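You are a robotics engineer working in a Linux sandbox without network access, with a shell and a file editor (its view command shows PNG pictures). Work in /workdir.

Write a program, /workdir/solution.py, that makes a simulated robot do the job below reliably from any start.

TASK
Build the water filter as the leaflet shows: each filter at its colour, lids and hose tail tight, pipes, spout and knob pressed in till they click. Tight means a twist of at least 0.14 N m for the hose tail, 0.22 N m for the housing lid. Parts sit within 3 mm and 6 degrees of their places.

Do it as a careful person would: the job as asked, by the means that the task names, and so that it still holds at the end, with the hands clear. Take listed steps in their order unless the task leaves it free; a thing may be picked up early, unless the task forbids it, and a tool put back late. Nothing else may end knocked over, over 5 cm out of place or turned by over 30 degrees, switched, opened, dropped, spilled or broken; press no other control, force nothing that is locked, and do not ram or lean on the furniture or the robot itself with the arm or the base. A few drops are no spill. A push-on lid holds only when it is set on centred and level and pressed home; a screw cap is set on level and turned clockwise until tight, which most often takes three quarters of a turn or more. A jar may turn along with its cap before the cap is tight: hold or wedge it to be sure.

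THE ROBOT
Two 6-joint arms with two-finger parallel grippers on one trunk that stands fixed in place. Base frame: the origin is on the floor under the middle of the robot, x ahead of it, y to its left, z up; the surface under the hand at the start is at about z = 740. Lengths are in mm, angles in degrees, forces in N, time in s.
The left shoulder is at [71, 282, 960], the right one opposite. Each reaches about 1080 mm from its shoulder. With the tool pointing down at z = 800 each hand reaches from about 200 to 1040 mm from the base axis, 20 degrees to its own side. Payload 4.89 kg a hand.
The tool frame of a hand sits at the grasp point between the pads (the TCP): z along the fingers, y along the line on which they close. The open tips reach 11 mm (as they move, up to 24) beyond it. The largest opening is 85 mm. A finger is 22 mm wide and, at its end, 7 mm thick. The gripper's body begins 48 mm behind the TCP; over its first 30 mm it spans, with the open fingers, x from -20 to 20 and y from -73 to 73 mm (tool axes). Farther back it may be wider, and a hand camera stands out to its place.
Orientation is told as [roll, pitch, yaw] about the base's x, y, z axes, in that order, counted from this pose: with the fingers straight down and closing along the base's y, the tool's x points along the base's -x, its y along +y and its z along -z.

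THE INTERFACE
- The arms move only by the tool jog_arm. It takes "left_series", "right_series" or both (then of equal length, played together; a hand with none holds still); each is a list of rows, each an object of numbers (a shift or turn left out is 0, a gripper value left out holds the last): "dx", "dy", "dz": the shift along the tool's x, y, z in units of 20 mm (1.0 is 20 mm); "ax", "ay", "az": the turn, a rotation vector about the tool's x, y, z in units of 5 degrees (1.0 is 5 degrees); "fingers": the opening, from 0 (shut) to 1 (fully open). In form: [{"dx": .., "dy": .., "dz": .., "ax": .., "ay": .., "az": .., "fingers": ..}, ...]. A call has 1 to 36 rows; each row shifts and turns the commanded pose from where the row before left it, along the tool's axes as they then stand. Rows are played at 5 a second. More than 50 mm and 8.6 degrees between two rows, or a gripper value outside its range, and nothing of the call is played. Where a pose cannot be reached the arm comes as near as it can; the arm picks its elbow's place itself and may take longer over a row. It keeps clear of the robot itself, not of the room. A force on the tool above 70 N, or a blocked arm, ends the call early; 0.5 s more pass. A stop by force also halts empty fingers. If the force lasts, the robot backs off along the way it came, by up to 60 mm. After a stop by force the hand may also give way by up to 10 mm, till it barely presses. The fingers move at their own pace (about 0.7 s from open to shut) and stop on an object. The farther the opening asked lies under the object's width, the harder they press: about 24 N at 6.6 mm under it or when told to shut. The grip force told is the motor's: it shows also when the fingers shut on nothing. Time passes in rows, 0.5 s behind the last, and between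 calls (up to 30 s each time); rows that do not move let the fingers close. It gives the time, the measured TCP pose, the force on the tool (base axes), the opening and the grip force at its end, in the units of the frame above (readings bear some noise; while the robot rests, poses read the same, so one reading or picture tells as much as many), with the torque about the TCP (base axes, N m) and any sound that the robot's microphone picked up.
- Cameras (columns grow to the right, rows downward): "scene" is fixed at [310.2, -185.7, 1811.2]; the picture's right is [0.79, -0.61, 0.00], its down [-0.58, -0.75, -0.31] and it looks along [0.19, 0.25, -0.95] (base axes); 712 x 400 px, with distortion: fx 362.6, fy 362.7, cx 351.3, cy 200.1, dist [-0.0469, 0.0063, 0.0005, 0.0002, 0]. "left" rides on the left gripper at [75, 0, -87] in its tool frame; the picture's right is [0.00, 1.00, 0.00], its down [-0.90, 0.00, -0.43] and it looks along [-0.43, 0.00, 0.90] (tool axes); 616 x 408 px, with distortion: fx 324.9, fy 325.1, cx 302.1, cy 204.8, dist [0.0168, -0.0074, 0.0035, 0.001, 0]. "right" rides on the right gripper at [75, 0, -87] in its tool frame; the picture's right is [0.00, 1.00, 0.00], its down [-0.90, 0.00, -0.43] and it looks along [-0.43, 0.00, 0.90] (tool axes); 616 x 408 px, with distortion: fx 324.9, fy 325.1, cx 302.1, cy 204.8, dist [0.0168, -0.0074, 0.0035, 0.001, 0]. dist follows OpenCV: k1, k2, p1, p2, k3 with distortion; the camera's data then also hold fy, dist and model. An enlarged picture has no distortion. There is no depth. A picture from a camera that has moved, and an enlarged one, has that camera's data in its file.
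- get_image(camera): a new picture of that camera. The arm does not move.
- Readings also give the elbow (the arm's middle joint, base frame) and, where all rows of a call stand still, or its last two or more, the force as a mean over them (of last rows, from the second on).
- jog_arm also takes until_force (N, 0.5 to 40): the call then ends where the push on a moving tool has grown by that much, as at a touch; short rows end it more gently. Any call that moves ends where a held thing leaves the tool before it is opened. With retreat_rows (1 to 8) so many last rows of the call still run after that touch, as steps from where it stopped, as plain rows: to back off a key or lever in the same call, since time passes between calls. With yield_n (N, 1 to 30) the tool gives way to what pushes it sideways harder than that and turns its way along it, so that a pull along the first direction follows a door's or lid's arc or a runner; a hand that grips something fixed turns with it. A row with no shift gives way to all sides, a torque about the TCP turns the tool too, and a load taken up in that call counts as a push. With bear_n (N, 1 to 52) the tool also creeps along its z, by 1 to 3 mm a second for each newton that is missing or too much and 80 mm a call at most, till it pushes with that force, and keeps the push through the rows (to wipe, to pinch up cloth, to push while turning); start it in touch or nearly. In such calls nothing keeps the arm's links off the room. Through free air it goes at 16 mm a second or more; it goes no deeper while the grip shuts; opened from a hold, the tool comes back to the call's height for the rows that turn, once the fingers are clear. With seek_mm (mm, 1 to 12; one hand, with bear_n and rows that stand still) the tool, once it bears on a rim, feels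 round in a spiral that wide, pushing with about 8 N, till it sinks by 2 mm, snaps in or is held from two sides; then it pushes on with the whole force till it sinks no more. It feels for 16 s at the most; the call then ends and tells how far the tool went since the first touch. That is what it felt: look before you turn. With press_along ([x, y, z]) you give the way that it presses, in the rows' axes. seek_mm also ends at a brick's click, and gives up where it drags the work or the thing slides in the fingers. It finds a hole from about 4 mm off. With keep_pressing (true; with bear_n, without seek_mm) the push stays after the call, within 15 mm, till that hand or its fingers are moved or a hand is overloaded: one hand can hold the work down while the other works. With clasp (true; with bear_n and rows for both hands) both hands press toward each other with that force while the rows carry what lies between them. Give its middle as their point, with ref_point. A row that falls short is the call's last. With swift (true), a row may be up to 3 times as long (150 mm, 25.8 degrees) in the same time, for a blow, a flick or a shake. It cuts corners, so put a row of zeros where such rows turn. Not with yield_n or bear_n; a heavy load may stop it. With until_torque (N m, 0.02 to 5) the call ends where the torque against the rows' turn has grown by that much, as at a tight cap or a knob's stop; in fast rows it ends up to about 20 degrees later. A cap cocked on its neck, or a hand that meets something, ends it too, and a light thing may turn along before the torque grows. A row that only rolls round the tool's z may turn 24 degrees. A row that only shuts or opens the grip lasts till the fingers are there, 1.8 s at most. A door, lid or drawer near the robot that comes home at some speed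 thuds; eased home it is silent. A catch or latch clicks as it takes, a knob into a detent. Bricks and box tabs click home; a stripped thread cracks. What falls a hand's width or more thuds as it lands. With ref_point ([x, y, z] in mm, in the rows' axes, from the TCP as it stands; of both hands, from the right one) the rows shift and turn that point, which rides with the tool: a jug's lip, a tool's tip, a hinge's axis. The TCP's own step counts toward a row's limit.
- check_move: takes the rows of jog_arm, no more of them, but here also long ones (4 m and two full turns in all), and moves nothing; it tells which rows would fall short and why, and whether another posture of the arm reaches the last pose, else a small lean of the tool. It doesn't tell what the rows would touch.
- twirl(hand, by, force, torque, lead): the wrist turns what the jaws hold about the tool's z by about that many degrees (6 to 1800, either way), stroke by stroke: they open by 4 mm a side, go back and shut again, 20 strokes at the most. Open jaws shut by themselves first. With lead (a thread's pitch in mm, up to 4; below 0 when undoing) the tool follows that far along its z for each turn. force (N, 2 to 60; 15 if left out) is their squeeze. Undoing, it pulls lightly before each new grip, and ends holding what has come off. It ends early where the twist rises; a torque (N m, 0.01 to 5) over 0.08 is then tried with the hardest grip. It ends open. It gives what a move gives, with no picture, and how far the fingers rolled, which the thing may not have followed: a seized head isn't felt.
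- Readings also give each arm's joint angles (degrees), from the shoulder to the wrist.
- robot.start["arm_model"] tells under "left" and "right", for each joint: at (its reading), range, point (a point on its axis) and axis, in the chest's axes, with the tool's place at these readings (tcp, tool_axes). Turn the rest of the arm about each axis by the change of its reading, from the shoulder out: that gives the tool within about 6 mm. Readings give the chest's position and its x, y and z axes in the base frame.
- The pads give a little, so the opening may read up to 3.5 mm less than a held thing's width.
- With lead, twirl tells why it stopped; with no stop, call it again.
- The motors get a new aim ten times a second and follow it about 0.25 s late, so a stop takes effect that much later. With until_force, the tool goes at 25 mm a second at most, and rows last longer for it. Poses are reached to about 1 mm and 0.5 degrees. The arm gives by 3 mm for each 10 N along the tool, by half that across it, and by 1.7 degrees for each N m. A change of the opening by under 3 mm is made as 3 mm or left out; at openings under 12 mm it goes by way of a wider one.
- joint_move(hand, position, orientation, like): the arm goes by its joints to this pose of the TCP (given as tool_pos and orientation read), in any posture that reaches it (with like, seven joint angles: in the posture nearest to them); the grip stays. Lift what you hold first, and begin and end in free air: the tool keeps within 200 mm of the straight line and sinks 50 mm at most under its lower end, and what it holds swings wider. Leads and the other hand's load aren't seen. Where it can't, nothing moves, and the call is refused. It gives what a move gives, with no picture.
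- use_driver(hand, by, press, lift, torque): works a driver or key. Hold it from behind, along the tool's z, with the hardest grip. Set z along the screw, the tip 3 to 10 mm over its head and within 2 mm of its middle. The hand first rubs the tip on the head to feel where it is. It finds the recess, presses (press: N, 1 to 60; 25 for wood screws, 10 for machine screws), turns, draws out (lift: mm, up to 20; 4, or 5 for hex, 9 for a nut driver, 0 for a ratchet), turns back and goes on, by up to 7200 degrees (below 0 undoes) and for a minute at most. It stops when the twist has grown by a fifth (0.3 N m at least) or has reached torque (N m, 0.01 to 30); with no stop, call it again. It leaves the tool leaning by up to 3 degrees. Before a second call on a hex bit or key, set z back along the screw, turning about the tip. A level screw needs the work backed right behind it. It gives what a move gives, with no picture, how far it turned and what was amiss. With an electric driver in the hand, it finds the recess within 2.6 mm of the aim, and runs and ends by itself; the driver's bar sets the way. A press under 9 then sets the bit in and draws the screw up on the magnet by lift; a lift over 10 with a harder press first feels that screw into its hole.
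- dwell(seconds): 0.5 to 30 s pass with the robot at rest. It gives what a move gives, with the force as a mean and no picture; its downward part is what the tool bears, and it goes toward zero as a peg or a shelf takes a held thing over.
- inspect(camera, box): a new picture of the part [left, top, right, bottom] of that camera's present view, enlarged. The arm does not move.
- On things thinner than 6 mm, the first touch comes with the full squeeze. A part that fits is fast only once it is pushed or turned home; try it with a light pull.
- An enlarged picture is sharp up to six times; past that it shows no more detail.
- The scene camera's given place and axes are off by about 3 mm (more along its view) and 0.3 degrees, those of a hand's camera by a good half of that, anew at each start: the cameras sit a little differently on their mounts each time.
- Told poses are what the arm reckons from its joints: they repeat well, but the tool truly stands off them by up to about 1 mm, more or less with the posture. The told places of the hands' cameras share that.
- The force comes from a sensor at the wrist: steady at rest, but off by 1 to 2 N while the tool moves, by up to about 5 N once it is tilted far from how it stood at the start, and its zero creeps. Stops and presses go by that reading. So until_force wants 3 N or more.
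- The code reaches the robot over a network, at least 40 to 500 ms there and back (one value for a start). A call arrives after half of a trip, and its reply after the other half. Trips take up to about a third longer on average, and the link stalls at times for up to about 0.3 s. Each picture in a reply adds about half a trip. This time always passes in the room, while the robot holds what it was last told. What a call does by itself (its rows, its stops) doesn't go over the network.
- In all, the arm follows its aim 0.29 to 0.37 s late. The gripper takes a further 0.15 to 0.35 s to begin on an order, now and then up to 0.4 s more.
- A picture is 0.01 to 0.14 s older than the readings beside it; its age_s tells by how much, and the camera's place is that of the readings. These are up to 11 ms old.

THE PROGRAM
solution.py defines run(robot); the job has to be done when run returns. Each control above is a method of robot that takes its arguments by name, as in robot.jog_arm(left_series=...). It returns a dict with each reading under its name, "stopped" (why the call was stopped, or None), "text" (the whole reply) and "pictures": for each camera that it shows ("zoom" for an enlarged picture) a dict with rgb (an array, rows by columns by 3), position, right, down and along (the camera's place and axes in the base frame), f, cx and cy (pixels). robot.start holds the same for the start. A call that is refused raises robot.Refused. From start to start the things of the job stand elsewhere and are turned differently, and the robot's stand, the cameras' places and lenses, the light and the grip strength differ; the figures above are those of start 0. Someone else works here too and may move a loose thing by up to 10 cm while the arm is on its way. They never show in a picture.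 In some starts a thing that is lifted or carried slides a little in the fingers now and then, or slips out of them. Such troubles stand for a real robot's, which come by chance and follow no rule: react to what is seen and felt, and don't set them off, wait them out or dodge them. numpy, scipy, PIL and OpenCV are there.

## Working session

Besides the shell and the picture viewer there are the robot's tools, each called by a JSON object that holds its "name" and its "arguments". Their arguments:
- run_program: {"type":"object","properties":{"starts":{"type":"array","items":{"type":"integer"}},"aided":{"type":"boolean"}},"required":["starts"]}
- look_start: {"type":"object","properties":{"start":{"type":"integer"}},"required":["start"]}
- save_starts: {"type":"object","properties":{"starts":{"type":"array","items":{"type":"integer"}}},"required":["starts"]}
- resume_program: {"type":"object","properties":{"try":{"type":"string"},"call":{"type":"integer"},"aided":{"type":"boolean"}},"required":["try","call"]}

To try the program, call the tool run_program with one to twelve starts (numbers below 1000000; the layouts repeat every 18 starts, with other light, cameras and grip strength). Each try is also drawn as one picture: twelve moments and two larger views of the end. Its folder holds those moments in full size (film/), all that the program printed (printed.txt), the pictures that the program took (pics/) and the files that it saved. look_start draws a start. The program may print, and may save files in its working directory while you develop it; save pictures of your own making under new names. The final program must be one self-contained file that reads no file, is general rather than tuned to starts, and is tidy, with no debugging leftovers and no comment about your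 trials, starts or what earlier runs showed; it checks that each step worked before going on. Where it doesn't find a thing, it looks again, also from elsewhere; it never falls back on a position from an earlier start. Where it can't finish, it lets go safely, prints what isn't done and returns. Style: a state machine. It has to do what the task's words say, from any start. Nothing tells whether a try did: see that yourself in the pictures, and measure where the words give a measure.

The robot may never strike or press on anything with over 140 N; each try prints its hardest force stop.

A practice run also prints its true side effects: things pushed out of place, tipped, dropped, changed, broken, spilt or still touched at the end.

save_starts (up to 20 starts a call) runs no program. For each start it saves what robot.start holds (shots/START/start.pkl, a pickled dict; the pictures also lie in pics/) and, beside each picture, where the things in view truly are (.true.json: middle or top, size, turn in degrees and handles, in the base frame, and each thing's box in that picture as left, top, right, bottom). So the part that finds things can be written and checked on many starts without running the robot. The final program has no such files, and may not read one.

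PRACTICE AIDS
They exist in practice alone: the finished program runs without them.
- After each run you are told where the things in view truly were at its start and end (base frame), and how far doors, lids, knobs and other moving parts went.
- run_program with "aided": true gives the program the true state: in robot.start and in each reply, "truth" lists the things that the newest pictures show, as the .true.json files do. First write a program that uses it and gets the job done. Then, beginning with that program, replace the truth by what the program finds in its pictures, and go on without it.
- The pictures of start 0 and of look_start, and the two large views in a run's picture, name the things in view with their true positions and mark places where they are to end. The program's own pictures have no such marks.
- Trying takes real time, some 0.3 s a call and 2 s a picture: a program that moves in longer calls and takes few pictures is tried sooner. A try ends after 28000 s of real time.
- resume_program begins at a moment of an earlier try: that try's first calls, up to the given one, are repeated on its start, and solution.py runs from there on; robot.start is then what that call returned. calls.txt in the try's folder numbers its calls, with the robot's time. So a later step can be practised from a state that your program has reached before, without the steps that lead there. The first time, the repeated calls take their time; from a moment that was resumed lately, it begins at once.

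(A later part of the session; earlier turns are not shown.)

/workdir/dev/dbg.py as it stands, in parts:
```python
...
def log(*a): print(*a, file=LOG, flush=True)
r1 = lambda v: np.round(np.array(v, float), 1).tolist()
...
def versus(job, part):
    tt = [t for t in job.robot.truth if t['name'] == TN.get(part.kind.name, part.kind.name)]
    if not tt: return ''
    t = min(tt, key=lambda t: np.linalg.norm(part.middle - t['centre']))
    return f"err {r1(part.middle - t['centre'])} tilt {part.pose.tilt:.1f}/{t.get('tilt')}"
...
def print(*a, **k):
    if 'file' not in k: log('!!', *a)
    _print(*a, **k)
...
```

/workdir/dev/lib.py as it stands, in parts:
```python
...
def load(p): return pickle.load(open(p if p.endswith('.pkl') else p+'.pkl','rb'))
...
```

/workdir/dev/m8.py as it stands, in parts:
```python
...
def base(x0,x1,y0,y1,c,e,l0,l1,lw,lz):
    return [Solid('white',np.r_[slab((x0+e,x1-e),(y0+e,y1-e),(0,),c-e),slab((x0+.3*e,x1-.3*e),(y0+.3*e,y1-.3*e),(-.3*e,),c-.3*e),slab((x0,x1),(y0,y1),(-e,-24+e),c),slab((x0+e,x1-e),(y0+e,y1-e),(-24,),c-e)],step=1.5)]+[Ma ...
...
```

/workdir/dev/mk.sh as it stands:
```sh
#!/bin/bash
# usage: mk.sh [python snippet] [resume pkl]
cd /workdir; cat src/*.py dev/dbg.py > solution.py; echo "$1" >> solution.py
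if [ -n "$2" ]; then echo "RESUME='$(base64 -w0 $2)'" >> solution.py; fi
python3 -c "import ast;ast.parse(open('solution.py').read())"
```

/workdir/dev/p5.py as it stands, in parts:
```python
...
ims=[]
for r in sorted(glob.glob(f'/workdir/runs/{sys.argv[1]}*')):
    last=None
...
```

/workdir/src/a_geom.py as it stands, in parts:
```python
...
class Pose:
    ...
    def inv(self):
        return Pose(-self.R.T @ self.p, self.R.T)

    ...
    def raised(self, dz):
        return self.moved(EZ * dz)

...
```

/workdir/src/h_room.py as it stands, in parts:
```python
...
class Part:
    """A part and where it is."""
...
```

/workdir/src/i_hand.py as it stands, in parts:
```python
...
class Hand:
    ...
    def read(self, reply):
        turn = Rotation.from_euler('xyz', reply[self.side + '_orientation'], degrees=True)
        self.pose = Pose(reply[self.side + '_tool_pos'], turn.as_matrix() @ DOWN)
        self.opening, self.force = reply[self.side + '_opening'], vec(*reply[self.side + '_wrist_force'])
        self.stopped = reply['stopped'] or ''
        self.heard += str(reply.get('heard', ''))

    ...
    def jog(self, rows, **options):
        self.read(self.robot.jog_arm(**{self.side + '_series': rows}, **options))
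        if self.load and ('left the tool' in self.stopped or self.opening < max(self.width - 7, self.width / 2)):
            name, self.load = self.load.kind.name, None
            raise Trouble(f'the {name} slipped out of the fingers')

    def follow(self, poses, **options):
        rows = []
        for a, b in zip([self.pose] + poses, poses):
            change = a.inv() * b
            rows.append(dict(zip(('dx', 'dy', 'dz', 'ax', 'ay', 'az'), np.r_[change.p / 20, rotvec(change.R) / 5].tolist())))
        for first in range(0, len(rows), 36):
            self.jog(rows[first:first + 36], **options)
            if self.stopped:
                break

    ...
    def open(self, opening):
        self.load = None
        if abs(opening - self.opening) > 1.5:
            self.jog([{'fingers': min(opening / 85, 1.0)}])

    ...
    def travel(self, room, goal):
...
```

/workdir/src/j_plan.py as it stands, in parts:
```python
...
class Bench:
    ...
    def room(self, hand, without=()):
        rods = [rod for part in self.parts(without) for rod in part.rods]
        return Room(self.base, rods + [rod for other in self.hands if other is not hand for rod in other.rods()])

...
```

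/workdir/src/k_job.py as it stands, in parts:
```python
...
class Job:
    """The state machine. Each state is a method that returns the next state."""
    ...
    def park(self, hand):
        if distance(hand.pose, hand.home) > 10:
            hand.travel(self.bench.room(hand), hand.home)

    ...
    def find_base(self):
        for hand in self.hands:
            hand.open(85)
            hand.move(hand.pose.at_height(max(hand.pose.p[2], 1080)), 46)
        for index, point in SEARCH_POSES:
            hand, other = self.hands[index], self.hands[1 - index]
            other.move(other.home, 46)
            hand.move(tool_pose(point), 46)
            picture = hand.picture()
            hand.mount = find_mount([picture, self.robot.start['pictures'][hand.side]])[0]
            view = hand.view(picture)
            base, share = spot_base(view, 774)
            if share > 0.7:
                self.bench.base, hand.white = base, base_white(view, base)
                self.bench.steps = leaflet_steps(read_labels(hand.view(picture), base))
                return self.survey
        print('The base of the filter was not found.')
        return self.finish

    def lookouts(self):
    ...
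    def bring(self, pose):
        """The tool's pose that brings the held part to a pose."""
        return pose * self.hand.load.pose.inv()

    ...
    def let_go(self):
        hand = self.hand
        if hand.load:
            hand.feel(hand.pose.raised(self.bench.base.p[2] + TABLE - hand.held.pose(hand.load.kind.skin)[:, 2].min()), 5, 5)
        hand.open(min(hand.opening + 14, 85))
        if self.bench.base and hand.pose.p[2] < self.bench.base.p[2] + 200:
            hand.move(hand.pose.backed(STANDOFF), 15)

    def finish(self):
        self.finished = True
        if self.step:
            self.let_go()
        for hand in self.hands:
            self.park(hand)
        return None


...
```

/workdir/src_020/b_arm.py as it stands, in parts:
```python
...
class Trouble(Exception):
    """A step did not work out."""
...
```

View /workdir/runs/021_start262/film.png

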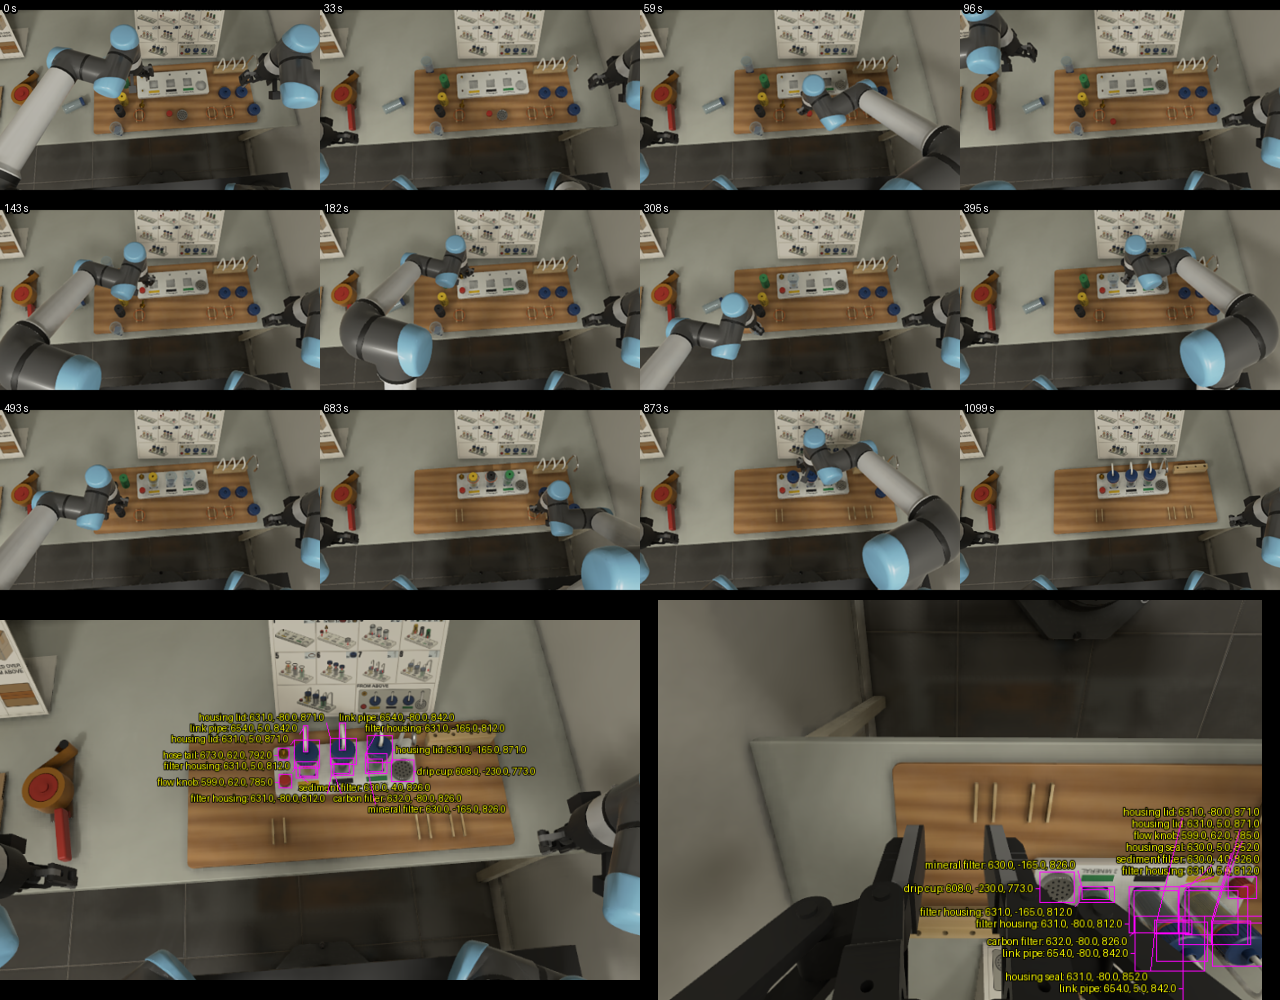

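```bash
cd /workdir && sed -n '/^\[35\] APPROACH/,/^\[67\] APPROACH/p' runs/021_start262/log.txt | cut -c1-260; echo; sed -n '/^\[79\] APPROACH/,/^\[111\] APPROACH/p' runs/021_start275/log.txt | cut -c1-260 | grep -v get_image; ls -la --time-style=full-iso runs/021_start262/log.txt runs/021_start275/log.txt runs/021_start279/log.txt runs/021_start262/s000* runs/021_start275/s000* runs/021_start279/s000*
```

```text
[35] APPROACH knob right spin 30 lean 0 cost 0.0 drop 0.0 seat from [478.1, -61.1, 760.0] to [599.0, 62.2, 775.0]
  36 t56.2 r 1  [608.2, -230.1, 866.6] [0.3, 0.1, -0.1] F [-0.2, -0.1, -0.2] M [0.0, -0.05, 0.0] op 43.1 0.1  
  37 t59.1 r 10  [478.7, -60.4, 847.5] [-0.1, 0.3, 29.7] F [0.1, -0.3, 0.6] M [0.02, 0.04, 0.01] op 43.1 0.1  
  38 get_image right
    sight 1.42 [-0.5, 0.5, -0.0] [-0.0, -0.0, 0.0] err [-0.4, 0.4, -0.0] tilt 0.0/0
[38] GRASP 
  39 t60.1 r 1  [478.1, -60.7, 832.6] [0.0, -0.3, 30.1] F [0.2, -0.5, 0.3] M [0.05, 0.03, 0.0] op 43.1   
  40 t63.1 r 11 {'until_force': 6} [477.8, -61.3, 778.2] [0.0, -0.3, 30.1] F [-0.1, -0.2, 0.3] M [0.0, -0.01, 0.0] op 43.1   
  41 t64.8 r 1  [477.8, -61.3, 778.1] [-0.2, -0.2, 30.1] F [-0.1, -0.3, 0.6] M [0.01, 0.0, 0.0] op 0.0 29.4  
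!! Trouble: the knob was missed.
[41] RECOVER 
  42 t66.1 r 1  [477.8, -61.3, 778.1] [-0.2, -0.2, 30.1] F [-0.1, -0.5, 0.6] M [0.03, 0.01, -0.01] op 14.0 0.1  
  43 t67.9 r 5  [477.3, -61.0, 847.4] [-0.2, -0.2, 30.1] F [0.4, -0.3, 0.2] M [0.0, 0.05, -0.01] op 14.0 0.1  
[43] SURVEY 
  44 t69.6 r 1  [477.4, -60.9, 847.6] [-0.2, -0.1, 30.1] F [0.4, -0.1, 0.2] M [-0.01, 0.06, -0.01] op 85.1   
  45 t72.3 r 10  [362.4, -169.1, 1091.0] [-0.1, 0.1, 0.1] F [-0.2, -0.5, -0.4] M [0.08, -0.05, -0.03] op 85.1   
  46 get_image right
  47 t74.0 r 4  [439.4, -187.9, 1089.5] [-0.1, 0.2, 0.1] F [-0.1, -0.3, 0.0] M [0.03, -0.01, -0.01] op 85.1   
  48 get_image right
  49 t76.2 r 7  [564.0, -357.1, 1089.7] [0.4, 0.1, 0.1] F [-0.3, -0.5, 0.2] M [0.08, -0.06, 0.01] op 85.1   
  50 get_image right
  51 t78.2 r 6  [439.1, -426.7, 1089.6] [-0.1, -0.1, -0.4] F [0.1, 0.1, -0.2] M [0.0, 0.03, 0.0] op 85.1 0.2  
  52 get_image right
  53 t80.1 r 5  [329.5, -400.3, 1100.2] [-0.1, -0.1, 0.2] F [0.4, 0.1, 0.0] M [0.0, 0.04, -0.02] op 85.1 0.1  
  54 t83.6 l 14  [501.2, -39.7, 1089.7] [0.0, 0.0, 0.0] F [0.0, 0.1, 0.6] M [-0.03, 0.01, 0.03] op 85.1 0.1  
  55 get_image left
  56 t85.9 l 7  [281.1, -37.8, 1090.8] [0.0, 0.0, 0.1] F [0.4, 0.4, 0.4] M [-0.04, 0.06, 0.02] op 85.1   
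  57 get_image left
  58 t88.8 l 10  [604.4, 2.3, 1089.5] [0.0, 0.0, 0.0] F [-0.2, -0.9, -0.4] M [0.09, -0.04, 0.02] op 85.1 0.1  
  59 get_image left
  60 t91.2 l 8  [361.5, 90.5, 1090.6] [0.0, -0.1, 0.0] F [-0.5, -0.1, 0.3] M [0.03, -0.05, 0.0] op 85.1 0.2  
  61 get_image left
  62 t92.9 l 4  [439.3, 93.3, 1090.0] [0.0, 0.3, 0.0] F [-1.0, -0.2, 0.6] M [0.0, -0.13, 0.02] op 85.1   
  63 get_image left
  64 t95.5 l 9  [624.3, 342.1, 1090.1] [0.0, 0.2, 0.0] F [0.0, 0.0, 0.1] M [-0.01, -0.02, 0.02] op 85.1   
  65 get_image left
  66 t97.8 l 7  [438.8, 372.6, 1089.1] [0.0, -0.3, 0.1] F [-0.2, -0.5, 0.4] M [0.08, -0.02, 0.01] op 85.1   
  67 get_image left
    base [630.8, -80.2, 773.7] 0.05 [('sedi', -77, 235, 0), ('carb', -134, 252, 0), ('mine', 16, 226, 0), ('lid', -165, -395, 0), ('lid', -70, -350, 0), ('lid', -69, -265, 0), ('knob', -186, 100, 0), ('hose', -94, 145, 90), ('seal', -165, -188, 0), ('seal', -1
[67] PLAN 
[67] APPROACH knob left spin 315 lean 0 cost 0.1 drop 0.0 seat from [444.3, 20.1, 759.5] to [598.7, 61.8, 774.7]

[79] APPROACH hose tail right spin 0 lean 0 cost 0.0 drop 0.0 seat from [444.0, 19.4, 767.3] to [623.1, 161.2, 773.8]
  80 t132.0 r 1  [474.4, -130.0, 924.4] [-0.2, 0.7, 30.1] F [-0.3, -0.1, -0.9] M [0.01, -0.04, -0.01] op 39.2   
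  81 t134.3 r 8  [443.5, 19.8, 846.6] [0.3, 0.3, 30.1] F [0.6, -0.6, 0.6] M [0.09, 0.08, 0.01] op 39.2   
    sight 1.30 [-1.0, -0.4, 0.1] [0.0, -0.0, -0.0] err [0.4, -1.5, 0.4] tilt 0.0/0
[82] GRASP 
  83 t135.4 r 1  [444.1, 18.6, 831.9] [0.1, -0.5, 30.1] F [0.4, 0.0, -0.7] M [0.0, 0.06, 0.02] op 39.2 0.1  
  84 t138.6 r 12 {'until_force': 6} [443.1, 18.2, 776.8] [-0.1, 0.0, 30.1] F [-0.4, -0.3, 0.1] M [0.04, -0.05, 0.02] op 39.2 0.1  
  85 t140.1 r 1  [443.1, 18.2, 776.8] [-0.1, 0.0, 29.6] F [-0.3, -0.5, 0.3] M [0.06, -0.04, 0.01] op 0.0 21.3  
!! Trouble: the hose tail was missed.
[85] RECOVER 
  86 t141.4 r 1  [443.1, 18.2, 776.8] [-0.1, 0.0, 29.6] F [0.1, -0.6, 0.5] M [0.07, 0.01, 0.02] op 14.0 0.1  
  87 t143.2 r 5  [442.7, 17.9, 846.7] [-0.1, 0.0, 29.6] F [-0.3, -0.2, -0.9] M [0.02, -0.03, -0.01] op 14.0   
[87] SURVEY 
  88 t145.2 r 1  [442.8, 18.0, 846.8] [-0.1, 0.0, 29.6] F [-0.1, -0.1, -0.7] M [0.01, -0.01, -0.02] op 85.2 0.1  
  89 t147.7 r 9  [466.5, 41.6, 1090.0] [-0.3, 0.2, 0.3] F [0.4, 0.1, -0.9] M [-0.01, 0.05, -0.01] op 85.2   
  91 t150.0 r 7  [246.0, 41.0, 1089.5] [0.1, -0.1, 0.2] F [0.6, -0.3, 0.3] M [0.06, 0.08, -0.01] op 85.2 0.1  
  93 t152.3 r 7  [389.2, -88.4, 1089.8] [0.1, 0.0, -0.2] F [0.0, 0.3, -0.2] M [-0.06, 0.01, -0.01] op 85.2 0.1  
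  95 t154.0 r 4  [326.5, -89.2, 1089.7] [0.1, -0.1, -0.2] F [0.2, -0.2, -0.1] M [0.03, 0.03, 0.0] op 85.2   
  97 t156.5 r 8  [514.3, -258.1, 1089.9] [-0.1, 0.1, 0.2] F [-0.3, 0.4, -0.5] M [-0.07, -0.02, 0.0] op 85.2 0.1  
  99 t158.7 r 6  [389.1, -328.2, 1089.3] [-0.1, 0.1, 0.2] F [0.6, 0.0, 0.2] M [0.01, 0.09, 0.0] op 85.2   
  101 t160.6 r 5  [329.9, -399.3, 1099.7] [0.1, 0.0, -0.3] F [0.0, -0.1, -1.0] M [0.02, 0.01, 0.0] op 85.2   
  102 t163.8 l 12  [554.7, 101.8, 1089.6] [-0.1, 0.0, 0.0] F [0.0, -0.2, 0.0] M [0.03, -0.01, 0.01] op 85.2   
  104 t166.3 l 8  [326.6, 170.1, 1089.8] [-0.1, 0.0, 0.0] F [0.8, -0.4, 0.1] M [0.06, 0.09, 0.01] op 85.2 0.1  
  106 t168.0 l 4  [389.3, 192.0, 1090.3] [0.2, -0.1, 0.0] F [-0.4, -0.5, 0.0] M [0.06, -0.05, 0.02] op 85.2 0.2  
  108 t170.7 l 9  [574.5, 442.2, 1089.5] [-0.2, 0.1, 0.0] F [0.2, -0.7, 0.1] M [0.08, 0.02, 0.01] op 85.2   
  110 t173.0 l 7  [389.8, 472.2, 1089.7] [0.1, -0.1, 0.0] F [0.8, -0.6, 0.2] M [0.09, 0.11, 0.01] op 85.2   
    base [581.3, 19.3, 774.5] -0.12 [('sedi', -42, 252, 0), ('carb', -134, 252, 0), ('mine', -107, -150, 0), ('lid', -180, -362, 0), ('lid', -82, -263, 0), ('lid', -70, -350, 0), ('hose', -120, -92, 0), ('seal', -165, -188, 0), ('seal', -165, -272, 0), ('seal'
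[111] PLAN 
[111] APPROACH hose tail left spin 315 lean 0 cost 3.7 drop 0.0 seat from [460.6, -72.1, 767.7] to [623.6, 161.2, 774.5]
-rw-r--r-- 1 agent agent 67315 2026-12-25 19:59:43.458708232 +0000 runs/021_start262/log.txt
-rw-r--r-- 1 agent agent  3093 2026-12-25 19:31:12.457614060 +0000 runs/021_start262/s000_find_base.pkl
-rw-r--r-- 1 agent agent 60641 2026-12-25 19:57:09.373689632 +0000 runs/021_start275/log.txt
-rw-r--r-- 1 agent agent  3113 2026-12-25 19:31:22.792126372 +0000 runs/021_start275/s000_find_base.pkl
-rw-r--r-- 1 agent agent 59445 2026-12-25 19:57:41.545387343 +0000 runs/021_start279/log.txt
-rw-r--r-- 1 agent agent  3074 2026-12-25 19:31:22.022437531 +0000 runs/021_start279/s000_find_base.pkl
```

```bash
cd /workdir && for f in runs/01[2-7]*/log.txt runs/021*/log.txt; do grep -B3 -H "slipped out" $f | grep -v "get_image\|gauge" | cut -c1-330 | sed 's/runs\///; s/log.txt//' | tail -n 12; done | grep -v "^--" | cut -c1-300 | head -80
```

```text
017_start235/-[207] CARRY gap 1.0 off [28.8, 371.3]
017_start235/-  208 t507.8 l 21  [650.8, 92.6, 996.9] [0.3, 0.1, -9.4] F [-0.3, -0.2, -0.1] M [0.04, -0.05, -0.01] op 0.0 33.4 row 10: the held thing left the tool {'heard': 'thud', 'stopped in row 10 (left hand)': 'the held thing left the tool; the commanded pose is now the measured one'}
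017_start235/:!! Trouble: the mineral filter slipped out of the fingers.
017_start243/-  260 t539.4 l 5 {'until_force': 4} [565.7, -276.9, 783.4] [0.2, -0.1, 0.0] F [0.3, -0.5, 1.1] M [0.11, 0.03, 0.0] op 13.9 0.2 row 5: TOUCH {'stopped in row 5 (left hand)': "the force on the tool changed by as much as was asked; the commanded pose now lies on the row's line, as far alo
017_start243/-  261 t540.7 l 1  [565.7, -276.9, 783.3] [0.2, -0.2, 0.0] F [0.3, -0.7, 0.9] M [0.09, 0.03, -0.01] op 5.2 35.0  
017_start243/-  262 t542.1 l 3  [565.8, -276.7, 813.0] [0.2, -0.2, 0.0] F [0.1, -0.3, -0.5] M [0.06, 0.01, -0.01] op 0.0 29.0 row 3: the held thing left the tool {'stopped in row 3 (left hand)': 'the held thing left the tool; the commanded pose is now the measured one'}
017_start243/:!! Trouble: the seal slipped out of the fingers.
017_start248/-[142] CARRY gap 0.8 off [-65.9, 182.3]
017_start248/-  143 t318.8 l 16  [707.5, 65.1, 997.7] [0.5, 0.3, -15.1] F [0.4, 0.0, -0.2] M [-0.04, 0.02, 0.0] op 26.0 1.4 row 11: the held thing left the tool {'heard': 'thud', 'stopped in row 11 (left hand)': 'the held thing left the tool; the commanded pose is now the measured one'}
017_start248/:!! Trouble: the sediment filter slipped out of the fingers.
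017_start248/-  388 t925.5 r 12 {'until_force': 6} [762.2, -459.6, 939.8] [0.2, -32.4, 0.2] F [-1.3, 1.0, 1.0] M [-0.1, -0.06, -0.08] op 24.8   
017_start248/-  389 t926.9 r 1  [762.1, -460.0, 939.6] [0.5, -32.8, 0.0] F [-1.0, 1.2, 0.6] M [-0.19, -0.07, -0.11] op 10.8 38.6  
017_start248/-  390 t928.7 r 6  [762.0, -459.9, 991.2] [0.6, -32.8, 0.0] F [-1.4, 0.9, 0.9] M [-0.09, -0.08, -0.08] op 0.0 31.4 row 6: the held thing left the tool {'stopped in row 6 (right hand)': 'the held thing left the tool; the commanded pose is now the measured one'}
017_start248/:!! Trouble: the spout slipped out of the fingers.
017_start250/-[83] CARRY gap 41.9 off [26.4, 50.1]
017_start250/-  84 t145.0 r 17  [503.8, -14.3, 831.7] [0.7, 21.0, 30.7] F [0.1, 0.4, 0.7] M [-0.06, 0.02, 0.01] op 0.0 21.7 row 11: the held thing left the tool {'stopped in row 11 (right hand)': 'the held thing left the tool; the commanded pose is now the measured one'}
017_start250/:!! Trouble: the hose tail slipped out of the fingers.
017_start250/-  214 t477.3 l 12 {'until_force': 6} [529.6, 212.7, 851.5] [0.2, 0.2, -15.4] F [-0.6, 0.4, 0.1] M [-0.07, -0.06, 0.02] op 54.0 0.1  
017_start250/-  215 t479.3 l 1  [529.6, 212.7, 851.7] [0.2, 0.2, -15.4] F [-0.9, 0.1, -0.1] M [-0.03, -0.08, 0.02] op 40.0 26.7  
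017_start250/-  216 t480.9 l 3  [529.3, 212.6, 881.5] [0.2, 0.2, -15.4] F [-0.8, 0.5, -0.2] M [-0.07, -0.1, 0.0] op 28.8 0.9 row 3: the held thing left the tool {'stopped in row 3 (left hand)': 'the held thing left the tool; the commanded pose is now the measured one'}
017_start250/:!! Trouble: the carbon filter slipped out of the fingers.
017_start250/-[341] CARRY gap -60.4 off [-151.0, 80.7]
017_start250/-  342 t700.3 r 15  [493.6, 103.5, 918.9] [-0.1, -0.1, 2.4] F [-0.3, 0.8, 0.1] M [-0.12, -0.05, -0.01] op 0.0 21.6 row 6: the held thing left the tool {'stopped in row 6 (right hand)': 'the held thing left the tool; the commanded pose is now the measured one'}
017_start250/:!! Trouble: the seal slipped out of the fingers.
021_start262/-  135 t312.3 l 12 {'until_force': 6} [410.4, 186.8, 841.6] [0.1, -0.3, -44.0] F [0.2, -0.1, 0.5] M [0.01, 0.05, 0.0] op 70.0   
021_start262/-  136 t314.3 l 1  [410.4, 186.9, 841.8] [0.2, -0.3, -44.0] F [0.4, -0.4, 0.8] M [0.05, 0.09, -0.01] op 55.7 36.5  
021_start262/-  137 t316.4 l 3  [410.3, 187.0, 871.5] [0.2, -0.4, -44.0] F [0.3, 0.1, -0.3] M [-0.02, 0.05, -0.02] op 48.4 35.0  
021_start262/:!! Trouble: the housing slipped out of the fingers.
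021_start262/-[285] CARRY gap -60.6 off [-165.1, -188.2]
021_start262/-  286 t597.0 l 17  [465.9, -292.4, 907.7] [-0.2, 0.0, 0.1] F [0.8, -0.7, 0.6] M [0.08, 0.14, -0.05] op 0.0 30.3 row 4: the held thing left the tool {'stopped in row 4 (left hand)': 'the held thing left the tool; the commanded pose is now the measured one'}
021_start262/:!! Trouble: the seal slipped out of the fingers.
```

```bash
cd /workdir && cat > dev/inject.py <<'EOF'
import random
_carry = Job.carry
def carry(self):
    hand, move = self.hand, self.move
    rng = random.Random(SEED * 100000 + self.robot.n * 1000 + int(self.bench.base.p[0] * 37) % 1000)
    if move.undoing or self.attempts > 2 or rng.random() > DROPS.get(move.part.kind.name, OTHER):
        return _carry(self)
    real = hand.follow
    def part_way(poses, **o):
        k = rng.randint(0, len(poses))
        if k: real(poses[:k])
    hand.follow = part_way
    try: hand.travel(self.bench.room(hand), self.bring(move.lookout))
    except Trouble: pass
    del hand.follow
    log('    DROP', move.part.kind.name, 'at', r1(self.bench.base.inv()(hand.pose.p)))
    hand.open(min(85, hand.opening + 8))
    raise Trouble(f'(injected) the {move.part.kind.name} slipped out of the fingers')
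Job.carry = carry
_find = find_parts
def find_parts(*a):
    import time; t = time.process_time(); r = _find(*a); log(f'    find_parts {time.process_time() - t:.1f}s'); return r
_fallen = spot_fallen
def spot_fallen(views, base, kind, *a):
    pose, rated = _fallen(views, base, kind, *a); log(f'    fallen {kind.name} {rated:.2f}', r1(base.inv()(pose(kind.middle))), f'tilt {pose.tilt:.0f}', versus(JOB, Part(kind, pose))); return pose, rated
EOF
cat > dev/mki.sh <<'EOF'
#!/bin/bash
# usage: mki.sh "SEED=..;DROPS={..};OTHER=.." [resume pkl]
cd /workdir; dev/mk.sh "$(cat dev/inject.py)
$1" $2
EOF
chmod +x dev/mki.sh; cat dev/t10.py; cat dev/t11.py; ls runs/021_start279/s3*
```

```text
exec(open('/workdir/dev/t3.py').read().rsplit("if __name__",1)[0])
def layout(seed):
    g=np.random.default_rng(seed); B=upright((g.choice([581,631,681,731,831]),g.choice([20,-30,-80]),774))
    L=[Part(SPOUT if i==3 else PIPE,Pose((*h,-21))) for i,h in enumerate(RACK_HOLES)]+[Part(SEAL,Pose((*s,RAIL_TOP))) for s in RAIL_SITES]
    nominal=[(FILTERS[1],-134,252),(FILTERS[0],-42,252),(FILTERS[2],50,240),(HOUSING,-170,340),(HOUSING,-42,350),(HOUSING,70,340),(CUP,-140,-85),(KNOB,-135,-10),(TAIL,-135,85),(LID,-70,-250),(LID,-70,-350),(LID,-185,-370)]
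    far=g.integers(12)
    for i,(k,x,y) in enumerate(nominal):
        for _ in range(300):
            d=g.uniform(-1,1,2)*(45 if i!=far else 100); p=vec(x+d[0],y+d[1],0); lying=(k is TAIL and g.random()<.9) or (i==far and g.random()<.4)
            if k is HOUSING and not within(p,np.add(BOARD_AREA,(2,-2))): lying=True; p[:2]+=np.sign(beyond(p,np.add(BOARD_AREA,(2,-2))))*(90,100)
            rests=[r for r in k.rests() if (abs(r.tilt-90)<10)==lying and r.tilt<170]; pose=upright(p+EZ*floor_height(p),g.uniform(0,360))*rests[0]
            sk=pose(k.skin)
            if np.ptp(floor_height(sk))>0 and (lying or not within(p,np.add(BOARD_AREA,(8,-8))) or floor_height(sk).max()==0): continue
            if floor_height(p)==0 or p[0]<-235: continue
            room=Room(Pose(),[r for q in L for r in q.rods]); a,pp,_=room.gaps(np.c_[sk+EZ*1,np.zeros(len(sk))])
            if pp>14 and a>0 and box_distance(sk,FURNITURE[-2:]).min()>10: break
        else: return layout(seed+100000)
        L.append(Part(k,pose))
    return B,[Part(p.kind,B*p.pose) for p in L]
if __name__=='__main__':
    for s in (range(int(sys.argv[1]),int(sys.argv[2])) if len(sys.argv)==3 else map(int,sys.argv[1].split(','))): simulate(*layout(s),s)
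# planner on synthetic fallen tubes
exec(open('/workdir/dev/dv.py').read())
rng=np.random.default_rng(int(sys.argv[1]))
for trial in range(int(sys.argv[2])):
    r,n=[('017_start237','s319'),('017_start248','s341'),('017_start235','s352')][trial%3]
    j=loads(load(f'/workdir/runs/{r}/{n}_plan')[2]); b=j.bench
    k=rng.integers(4); tubes=sorted([p for p in b.loose if p.kind in TUBES],key=lambda p:-p.pose.p[1])
    for i in range(k): b.steps[15+i].done=True
    b.loose=tubes[k+1:]; kind=tubes[k].kind
    for h in j.hands: h.pose=h.home
    while True:
        yaw=180+rng.normal(0,35); y=rng.uniform(-460,-190); x=rng.uniform(-10,60); face=rng.choice((90,-90))
        pose=upright((x,y,0),yaw)*Pose(R=rot(EY,90)@rot(EZ,face)); z=floor_height(pose(kind.skin)).max()
        part=Part(kind,b.base*pose.raised(z+kind.width/2))
        if z<0 and b.room(j.hands[0]).gaps(part.spheres*(1,1,1,0)+(0,0,1,0))[0]>0: break
    b.loose.append(part); t=time.time(); m=b.next_move(j.step)
    print(r[-3:],k,kind.name,round(x),round(y),round(yaw),face,'->',m and (m.hand.side,m.spin,m.lean,round(float(m.cost),1),np.round(b.base.inv()(m.goal.p)).tolist(),round(m.goal.tilt),round(m.goal.yaw)),round(time.time()-t,1),flush=True)
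    if not m:
        print('   picks',[(p.hand.side[0],p.spin,p.lean) for p in b.picks(part,kind.handling())])
        for h in j.hands:
            room=b.room(h,(part,))
            for way in kind.handling():
                mv=Move(h,part,*way); tool=(part.pose*mv.grasp).raised(1.5)
                if tool.z[2]<-0.45 and abs(tool.R[2,1])<0.1:
                    s=h.arm.solve(tool); sp=h.spheres(tool,mv.width+7)
                    print('     ',h.side,way,s and round(s[0]),None if sp is None else np.round(room.gaps(sp),1),h.spheres(tool.backed(70),20) is not None)
runs/021_start279/s303_carry.pkl
runs/021_start279/s304_aim.pkl
runs/021_start279/s306_lower.pkl
runs/021_start279/s307_release.pkl
runs/021_start279/s309_approach.pkl
runs/021_start279/s309_plan.pkl
runs/021_start279/s311_grasp.pkl
runs/021_start279/s316_carry.pkl
runs/021_start279/s317_aim.pkl
runs/021_start279/s319_lower.pkl
runs/021_start279/s320_screw.pkl
runs/021_start279/s324_release.pkl
runs/021_start279/s325_check.pkl
runs/021_start279/s326_approach.pkl
runs/021_start279/s326_plan.pkl
runs/021_start279/s328_grasp.pkl
runs/021_start279/s332_carry.pkl
runs/021_start279/s333_aim.pkl
runs/021_start279/s336_lower.pkl
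runs/021_start279/s337_press.pkl
runs/021_start279/s338_release.pkl
runs/021_start279/s340_approach.pkl
runs/021_start279/s340_check.pkl
runs/021_start279/s340_plan.pkl
runs/021_start279/s341_grasp.pkl
runs/021_start279/s345_carry.pkl
runs/021_start279/s346_aim.pkl
runs/021_start279/s351_lower.pkl
runs/021_start279/s352_press.pkl
runs/021_start279/s353_release.pkl
runs/021_start279/s356_approach.pkl
runs/021_start279/s356_check.pkl
runs/021_start279/s356_plan.pkl
runs/021_start279/s358_grasp.pkl
runs/021_start279/s362_carry.pkl
runs/021_start279/s363_aim.pkl
runs/021_start279/s366_lower.pkl
runs/021_start279/s367_press.pkl
runs/021_start279/s368_release.pkl
runs/021_start279/s370_approach.pkl
runs/021_start279/s370_check.pkl
runs/021_start279/s370_plan.pkl
runs/021_start279/s372_grasp.pkl
runs/021_start279/s376_carry.pkl
runs/021_start279/s377_aim.pkl
runs/021_start279/s380_lower.pkl
runs/021_start279/s381_press.pkl
runs/021_start279/s382_release.pkl
runs/021_start279/s384_check.pkl
runs/021_start279/s384_finish.pkl
runs/021_start279/s384_plan.pkl
```

```bash
cd /workdir && python3 - <<'EOF'
import re
p='src/i_hand.py'; s=open(p).read()
old=s[s.index("        if self.load and ('left the tool'"):s.index("    def follow(self")]
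new='''        if not self.load:
            return
        kind = self.load.kind
        if 'left the tool' in self.stopped or self.opening < 2.5:
            self.load = None
            raise Trouble(f'the {kind.name} slipped out of the fingers')
        if self.opening < self.width - 5:
            self.load, self.width = Part(kind, self.load.pose.raised(15)), self.opening
            raise Trouble(f'the {kind.name} slid in the fingers')

'''
s=s.replace(old,new); open(p,'w').write(s)
p='src/k_job.py'; s=open(p).read()
s=s.replace('''        print('The base of the filter was not found.')
        return self.finish
''','''        print('Not done: the whole job, as the base of the filter was not found.')
        return None
''')
s=s.replace('''        self.finished = True
        if self.step:
            self.let_go()
        for hand in self.hands:
            self.park(hand)
        return None
''','''        self.finished = True
        if self.step:
            self.let_go()
        for hand in self.hands if self.bench.base else ():
            self.park(hand)
        return None
''')
open(p,'w').write(s)
EOF
dev/mki.sh "SEED=1;DROPS={'link pipe':.6,'spout':.7};OTHER=0" runs/021_start279/s326_plan.pkl
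```

```text
(no output)
```

{"name": "resume_program", "arguments": {"try": "021_start279", "call": 326, "aided": true}}

```text
start 279: the program ran to its end; ended at 1649 s after 350 calls; force stops 0; side effects: none; picture: runs/022_start279/film.png
truly, at the start (base frame, mm): drip cup middle [560.0, -93.0, 763.0], turned 159.0 degrees; filter housing middle [810.0, 509.0, 766.0], turned 7.0 degrees; sediment filter middle [723.0, 232.0, 798.0], turned 165.0 degrees; housing seal middle [581.0, 185.0, 761.0], turned -90.0 degrees; filter housing middle [693.0, 382.0, 802.0], turned 76.0 degrees; carbon filter middle [575.0, 276.0, 798.0], turned -137.0 degrees; housing seal middle [566.0, -168.0, 761.0], turned -90.0 degrees; filter housing middle [552.0, 379.0, 802.0], turned 8.0 degrees; mineral filter middle [817.0, 284.0, 798.0], turned -94.0 degrees; housing seal middle [566.0, -252.0, 761.0], turned -90.0 degrees; hose tail middle [613.0, 92.0, 763.0], turned -69.0 degrees; flow knob middle [596.0, 10.0, 760.0], turned -90.0 degrees; housing lid middle [661.0, -230.0, 768.0], turned -90.0 degrees; link pipe middle [761.0, -221.0, 835.0], turned -90.0 degrees; housing lid middle [657.0, -401.0, 765.0], turned 170.0 degrees; link pipe middle [761.0, -267.0, 835.0], turned -90.0 degrees
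truly, at the end (base frame, mm): drip cup middle [707.0, -130.0, 773.0], turned 130.0 degrees; filter housing middle [731.0, -65.0, 812.0], turned -89.0 degrees; sediment filter middle [730.0, 105.0, 826.0], turned 154.0 degrees; housing seal middle [731.0, 105.0, 852.0], turned -105.0 degrees; filter housing middle [731.0, 20.0, 812.0], turned 1.0 degrees; carbon filter middle [730.0, 19.0, 826.0], turned -153.0 degrees; housing seal middle [730.0, 20.0, 852.0], turned -115.0 degrees; filter housing middle [731.0, 105.0, 812.0], turned 1.0 degrees; mineral filter middle [730.0, -65.0, 826.0], turned -122.0 degrees; hose tail middle [773.0, 162.0, 792.0], turned -118.0 degrees; flow knob middle [699.0, 162.0, 785.0], turned -91.0 degrees; housing lid middle [731.0, 20.0, 871.0], turned -82.0 degrees; link pipe middle [625.0, 30.0, 754.0], turned 69.0 degrees; housing lid middle [731.0, -65.0, 871.0], turned -132.0 degrees; link pipe middle [762.0, -273.0, 835.0], turned -75.0 degrees; housing lid middle [731.0, 105.0, 871.0], turned -2.0 degrees
Trouble: (injected) the link pipe slipped out of the fingers.
Trouble: the link pipe was missed.
Trouble: the link pipe was missed.
Trouble: the link pipe slipped out of the fingers.
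undone [15, 16, 17, 18]
```

```bash
cd /workdir; cat > dev/l.py <<'EOF'
# compact log: l.py RUN [from] [to]
import sys,glob,re
f=glob.glob(f'/workdir/runs/{sys.argv[1]}*')[0]+'/log.txt'; a=int(sys.argv[2]) if len(sys.argv)>2 else 0; b=int(sys.argv[3]) if len(sys.argv)>3 else 9999
n=0; state=''
for l in open(f):
    m=re.match(r'\[(\d+)\] (\w+)',l)
    if m: n=int(m[1]); state=m[2]
    if not a<=n<=b or 'get_image' in l: continue
    if state=='SURVEY' and re.match(r'  \d+ t',l): continue
    if m and state in('PLAN',): continue
    l=re.sub(r' M \[.*?\]','',l.rstrip()); l=re.sub(r"\{?'stopped in row.*",'',l); l=l.replace(', ',',').replace("'",'')
    if l.startswith('    base'): l=l[:330]
    print(l[:330])
EOF
python3 dev/l.py 022 326 470
```

```text
[326] APPROACH link pipe right spin 0 lean -20 cost 5.4 drop 0.0 seat from [760.4,-221.3,831.9] to [776.7,104.4,759.9]
  327 t901.7 r 1  [733.0,-65.1,951.1] [0.2,0.7,13.3] F [0.0,-0.6,-0.6] op 21.6
  328 t903.9 r 6  [745.5,-221.6,984.9] [0.0,-20.7,0.5] F [-0.3,-0.5,-0.4] op 21.6 0.1
[328] GRASP
  329 t905.0 r 1  [749.4,-220.9,971.0] [0.0,-20.6,0.6] F [-0.4,-0.9,0.6] op 21.6 0.2
  330 t908.2 r 12 {until_force: 6} [770.8,-220.1,920.7] [0.0,-20.6,0.6] F [-0.4,-0.9,0.6] op 21.6
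  331 t909.7 r 1  [770.7,-220.1,920.7] [-0.3,-21.1,0.7] F [-0.3,-0.8,0.1] op 8.1 39.5
  332 t911.8 r 6  [770.7,-220.2,972.0] [-0.3,-21.1,0.7] F [-0.2,-0.9,-0.3] op 8.1 39.5
[332] CARRY gap 44.1 off [8.2,-325.3]
  333 t913.1 r 2  [770.3,-191.2,974.3] [-0.3,-21.0,0.6] F [0.2,-1.5,0.1] op 8.1 39.5
    DROP link pipe at [40.1,-210.6,200.4]
  334 t914.6 r 1  [770.9,-190.6,975.0] [0.0,-20.6,0.6] F [-0.1,-1.3,0.2] op 16.8 0.1
!! Trouble: (injected) the link pipe slipped out of the fingers.
[334] RECOVER
  335 t916.1 r 1  [770.8,-190.5,975.0] [0.0,-20.6,0.6] F [-0.5,-1.4,0.3] op 30.8 0.1
[335] SURVEY
    fallen link pipe 1.08 [-22.1,-209.8,-7.3] tilt 90 err [1.6,-1.5,0.8] tilt 89.8/90
    find_parts 9.6s
    base [729.8,19.3,774.1] -0.0 [(link,30,-287,1),(link,30,-333,1),(spou,19,-379,1),(link,-22,-210,90)]
[360] APPROACH link pipe right spin 300 lean 30 cost 19.3 drop 20.0 aside from [707.6,-190.5,766.8] to [784.3,-221.7,753.1]
  361 t963.9 l 7  [330.0,450.1,1099.5] [0.0,0.0,-0.1] F [0.1,1.3,0.9] op 85.2
  362 t965.8 r 1  [329.4,-398.6,1100.0] [0.0,0.1,-0.1] F [-0.2,-0.8,0.0] op 21.2 0.1
  363 t969.9 r 16  [583.8,-119.3,833.3] [1.8,-59.9,-24.3] F [0.0,-1.3,0.2] op 21.2
[363] GRASP
  364 t970.9 r 1  [595.8,-123.4,825.3] [1.8,-59.9,-23.8] F [-0.3,-0.9,0.4] op 21.2
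  365 t973.8 r 10 {until_force: 6} [635.6,-139.9,799.9] [0.7,-59.8,-22.9] F [0.0,-1.0,0.5] op 21.2 0.1
  366 t975.7 r 5 {until_force: 4} [639.3,-140.6,794.6] [1.7,-59.9,-23.8] F [-0.2,-1.4,0.4] op 21.2
  367 t977.4 r 1  [639.4,-140.5,795.8] [1.8,-59.6,-24.0] F [0.3,-0.8,2.7] op 9.2 40.2
  368 t979.4 r 6  [639.1,-140.3,847.4] [2.0,-59.5,-24.4] F [0.0,-0.9,-0.7] op 8.1 39.8
    gauge 0.29 vs nominal [1.3,-2.3,-0.3] [-0.2,-0.1,-0.0] err [4.2,-8.3,21.2] tilt 89.7/78
[369] CARRY gap 76.8 off [4.1,19.3]
  370 t985.5 r 24  [784.3,-238.7,967.0] [0.2,30.1,-89.9] F [0.1,-0.8,0.4] op 8.1 40.2
[370] AIM gap 52.1 off [0.5,-0.6]
    gauge 0.37 vs nominal [1.3,-2.3,-0.3] [-0.2,-0.1,-0.0] err [-4.8,-22.4,-7.4] tilt 0.2/12
    find_seat 0.9 [0.7,1.2,-0.0] [0.0,0.0,-0.1] [730.5,20.6,774.1] -0.06
  372 t987.0 r 1  [783.9,-237.3,966.9] [0.2,30.1,-89.9] F [0.0,-1.1,0.3] op 8.1 40.3
[372] LOWER gap 52.0 off [-0.3,-0.4]
  373 t990.5 r 13 {until_force: 5} [786.0,-236.6,935.6] [-0.3,30.3,-90.1] F [0.0,-0.9,0.4] op 8.1 39.5
[373] RELEASE gap 20.8 off [0.6,0.9]
  374 t991.9 r 1  [786.0,-236.7,935.6] [-0.3,30.3,-90.1] F [0.0,-0.8,0.6] op 21.6
  375 t993.8 r 5  [785.3,-272.0,996.2] [-0.3,30.3,-90.1] F [0.3,-0.3,-0.4] op 21.6
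[375] APPROACH link pipe right spin 0 lean -20 cost 5.2 drop 0.0 seat from [764.4,-208.7,832.6] to [777.5,105.5,760.1]
  376 t997.2 r 12  [753.3,-202.4,986.0] [0.1,-19.8,-30.3] F [0.0,-0.8,0.2] op 21.6 0.1
[376] GRASP
  377 t998.3 r 1  [757.1,-204.2,971.6] [0.1,-20.3,-29.8] F [-0.1,-0.4,0.6] op 21.6 0.1
  378 t1001.3 r 11 {until_force: 6} [773.1,-213.7,919.8] [0.1,-19.7,-30.3] F [-0.3,-1.1,0.5] op 21.6 0.1
  379 t1002.8 r 1  [773.1,-213.7,920.0] [0.1,-19.7,-30.3] F [-0.2,-0.9,0.6] op 0.0 32.3
!! Trouble: the link pipe was missed.
[379] RECOVER
  380 t1004.3 r 1  [773.1,-213.7,920.0] [0.1,-19.7,-30.3] F [-0.6,-0.8,0.6] op 14.0
  381 t1006.1 r 5  [752.5,-201.9,986.1] [0.1,-19.7,-30.3] F [0.0,-0.6,-0.1] op 14.0
[381] SURVEY
    fallen link pipe 1.24 [-37.9,-207.4,-18.1] tilt 90 err [1.5,0.1,1.8] tilt 90.4/90
    find_parts 10.2s
    base [729.8,19.5,773.9] -0.11 [(link,31,-287,1),(link,30,-332,1),(spou,19,-379,1),(link,-38,-207,90)]
[405] APPROACH link pipe left spin 90 lean 45 cost 20.0 drop 20.0 aside from [691.5,-187.9,755.8] to [783.9,-221.6,752.9]
  406 t1053.9 l 1  [571.5,415.4,1089.8] [0.1,-0.1,0.3] F [0.1,0.8,1.1] op 21.2 0.2
  407 t1059.0 l 21  [576.6,-236.4,826.1] [-0.2,-45.4,12.5] F [0.6,-0.5,0.9] op 21.2 0.1
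[407] GRASP
  408 t1060.1 l 1  [588.4,-234.3,816.6] [-0.3,-45.4,12.6] F [0.1,-0.4,0.4] op 21.2
  409 t1063.2 l 11 {until_force: 6} [623.9,-226.5,780.4] [-0.2,-45.4,12.5] F [0.5,-0.3,0.4] op 21.2 0.1
  410 t1065.1 l 5 {until_force: 4} [626.2,-226.4,775.3] [-1.3,-45.4,13.2] F [0.3,-0.5,0.7] op 21.2
  411 t1066.8 l 1  [626.1,-226.6,775.5] [-1.3,-45.4,12.6] F [0.7,-1.1,1.0] op 8.8 39.6
  412 t1068.8 l 6  [626.6,-226.5,827.2] [-1.5,-45.2,12.8] F [0.4,-1.8,0.0] op 8.8 40.1
    gauge 0.55 vs nominal [-0.2,-2.0,-0.2] [-1.4,0.1,-1.8] err [13.2,-8.2,19.6] tilt 88.8/74
[413] CARRY gap 50.7 off [-9.0,25.7]
  414 t1074.8 l 23  [782.6,-200.2,956.7] [-0.3,43.3,91.8] F [-0.6,0.7,1.9] op 8.5 40.3
[414] AIM gap 51.8 off [-0.2,1.8]
    gauge 0.42 vs nominal [-2.0,-9.5,0.9] [-4.3,1.1,7.2] err [11.7,16.5,-12.6] tilt 2.7/22
    find_seat 0.84 [-0.5,-0.1,-0.0] [0.0,0.0,0.0] [729.3,19.4,773.9] -0.07
  416 t1076.7 l 3  [785.8,-201.8,956.9] [-1.0,40.6,82.1] F [-1.2,0.9,2.3] op 8.5 39.3
    gauge 0.61 vs nominal [-4.0,-14.2,2.0] [-6.3,2.3,11.5] err [14.9,9.9,-10.6] tilt 2.3/19
    find_seat 1.0 [1.6,-0.0,0.0] [0.0,0.0,-0.1] [730.9,19.3,773.9] -0.17
  418 t1078.3 l 2  [787.5,-203.2,956.9] [-2.1,38.4,77.0] F [-1.1,0.9,1.8] op 8.5 39.4
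    gauge 0.57 vs nominal [-4.0,-20.3,3.4] [-8.7,2.7,11.9] err [15.1,7.0,-9.0] tilt 2.3/17
    find_seat 0.0 [0.0,0.0,0.0] [0.0,0.0,0.0] [730.9,19.3,773.9] -0.17
  420 t1079.8 l 1  [788.3,-202.6,958.5] [-2.4,36.3,76.4] F [-0.7,0.5,1.8] op 8.5 39.7
  421 t1080.9 l 1  [787.6,-203.4,957.1] [-2.3,36.3,76.4] F [-1.0,1.1,2.0] op 8.5 39.6
[421] LOWER gap 51.8 off [-0.3,-1.0]
  422 t1084.4 l 13 {until_force: 5} [789.2,-202.2,925.4] [-1.9,35.7,76.6] F [-1.0,0.5,2.2] op 8.5 39.6
[422] RELEASE gap 19.9 off [0.8,2.0]
  423 t1086.0 l 1  [789.2,-202.2,925.6] [-1.9,35.7,76.6] F [-1.1,0.4,2.4] op 22.0
  424 t1087.9 l 5  [797.0,-161.8,981.8] [-1.9,35.7,76.6] F [-0.7,0.9,1.6] op 22.0 0.1
[424] APPROACH link pipe right spin 0 lean -20 cost 7.3 drop 0.0 seat from [761.2,-221.8,832.4] to [778.1,104.2,759.9]
  425 t1093.0 l 20  [331.1,451.4,1098.6] [-0.2,0.2,-0.2] F [-0.4,0.6,1.1] op 22.0
  426 t1094.8 r 1  [330.7,-400.5,1099.9] [0.1,0.2,0.2] F [-0.2,-0.3,0.0] op 21.6 0.1
  427 t1098.3 r 13  [747.2,-221.4,986.4] [0.1,-20.0,-0.3] F [-0.6,-0.7,0.2] op 21.6 0.1
[427] GRASP
  428 t1099.4 r 1  [753.2,-222.3,972.4] [0.2,-20.0,-0.3] F [-0.6,-0.4,0.1] op 21.6 0.1
  429 t1102.7 r 12 {until_force: 6} [770.8,-222.4,919.7] [0.2,-20.1,-0.3] F [-0.5,-0.7,0.8] op 21.6
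  430 t1104.3 r 1  [770.8,-222.3,919.6] [-0.3,-19.8,-0.1] F [-0.4,-0.5,0.7] op 0.0 32.5
!! Trouble: the link pipe was missed.
[430] RECOVER
  431 t1105.8 r 1  [770.8,-222.3,919.7] [-0.3,-19.8,-0.1] F [-0.9,-0.5,1.0] op 14.0 0.1
  432 t1107.7 r 5  [747.3,-221.8,985.9] [-0.3,-19.8,-0.1] F [-0.3,-1.1,-0.3] op 14.0 0.1
[432] SURVEY
    fallen link pipe 1.24 [-0.2,-295.0,-18.3] tilt 90 err [-2.7,3.4,1.9] tilt 89.9/90
    find_parts 10.7s
    base [729.7,19.4,774.2] -0.03 [(link,30,-331,1),(link,30,-287,1),(spou,19,-379,1),(link,0,-295,90)]
[457] DISLODGE
  458 t1162.8 l 8  [330.5,448.7,1099.9] [-0.2,-0.1,0.2] F [-0.3,1.0,1.1] op 85.2 0.1
  459 t1164.8 r 1  [331.0,-400.5,1100.2] [0.0,0.1,0.2] F [0.0,-0.4,-0.1] op 0.0 31.9
  460 t1169.3 r 18  [750.4,-196.8,814.3] [0.1,0.0,-29.9] F [-0.3,-0.4,0.6] op 0.0 31.0
  461 t1173.3 r 17 {until_force: 3} [749.5,-196.2,781.6] [-0.3,0.0,-30.4] F [-0.3,-0.5,0.9] op 0.0 31.6 row 16: TOUCH 
  462 t1177.2 r 15 {bear_n: 3} [710.3,-218.2,781.3] [-0.2,-0.3,-30.4] F [1.0,-0.1,2.8] op 0.0 29.2
  463 t1178.9 r 4  [710.9,-219.1,852.1] [-0.1,0.2,-29.9] F [-0.2,-0.4,0.0] op 0.0 31.4
[463] SURVEY
    fallen link pipe 1.26 [-36.9,-316.7,-18.8] tilt 90 err [-1.8,3.0,1.2] tilt 90.0/90
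    find_parts 11.2s
    base [729.4,19.7,773.9] -0.06 [(link,30,-331,1),(link,30,-287,1),(spou,19,-379,1),(link,-37,-317,90)]
```

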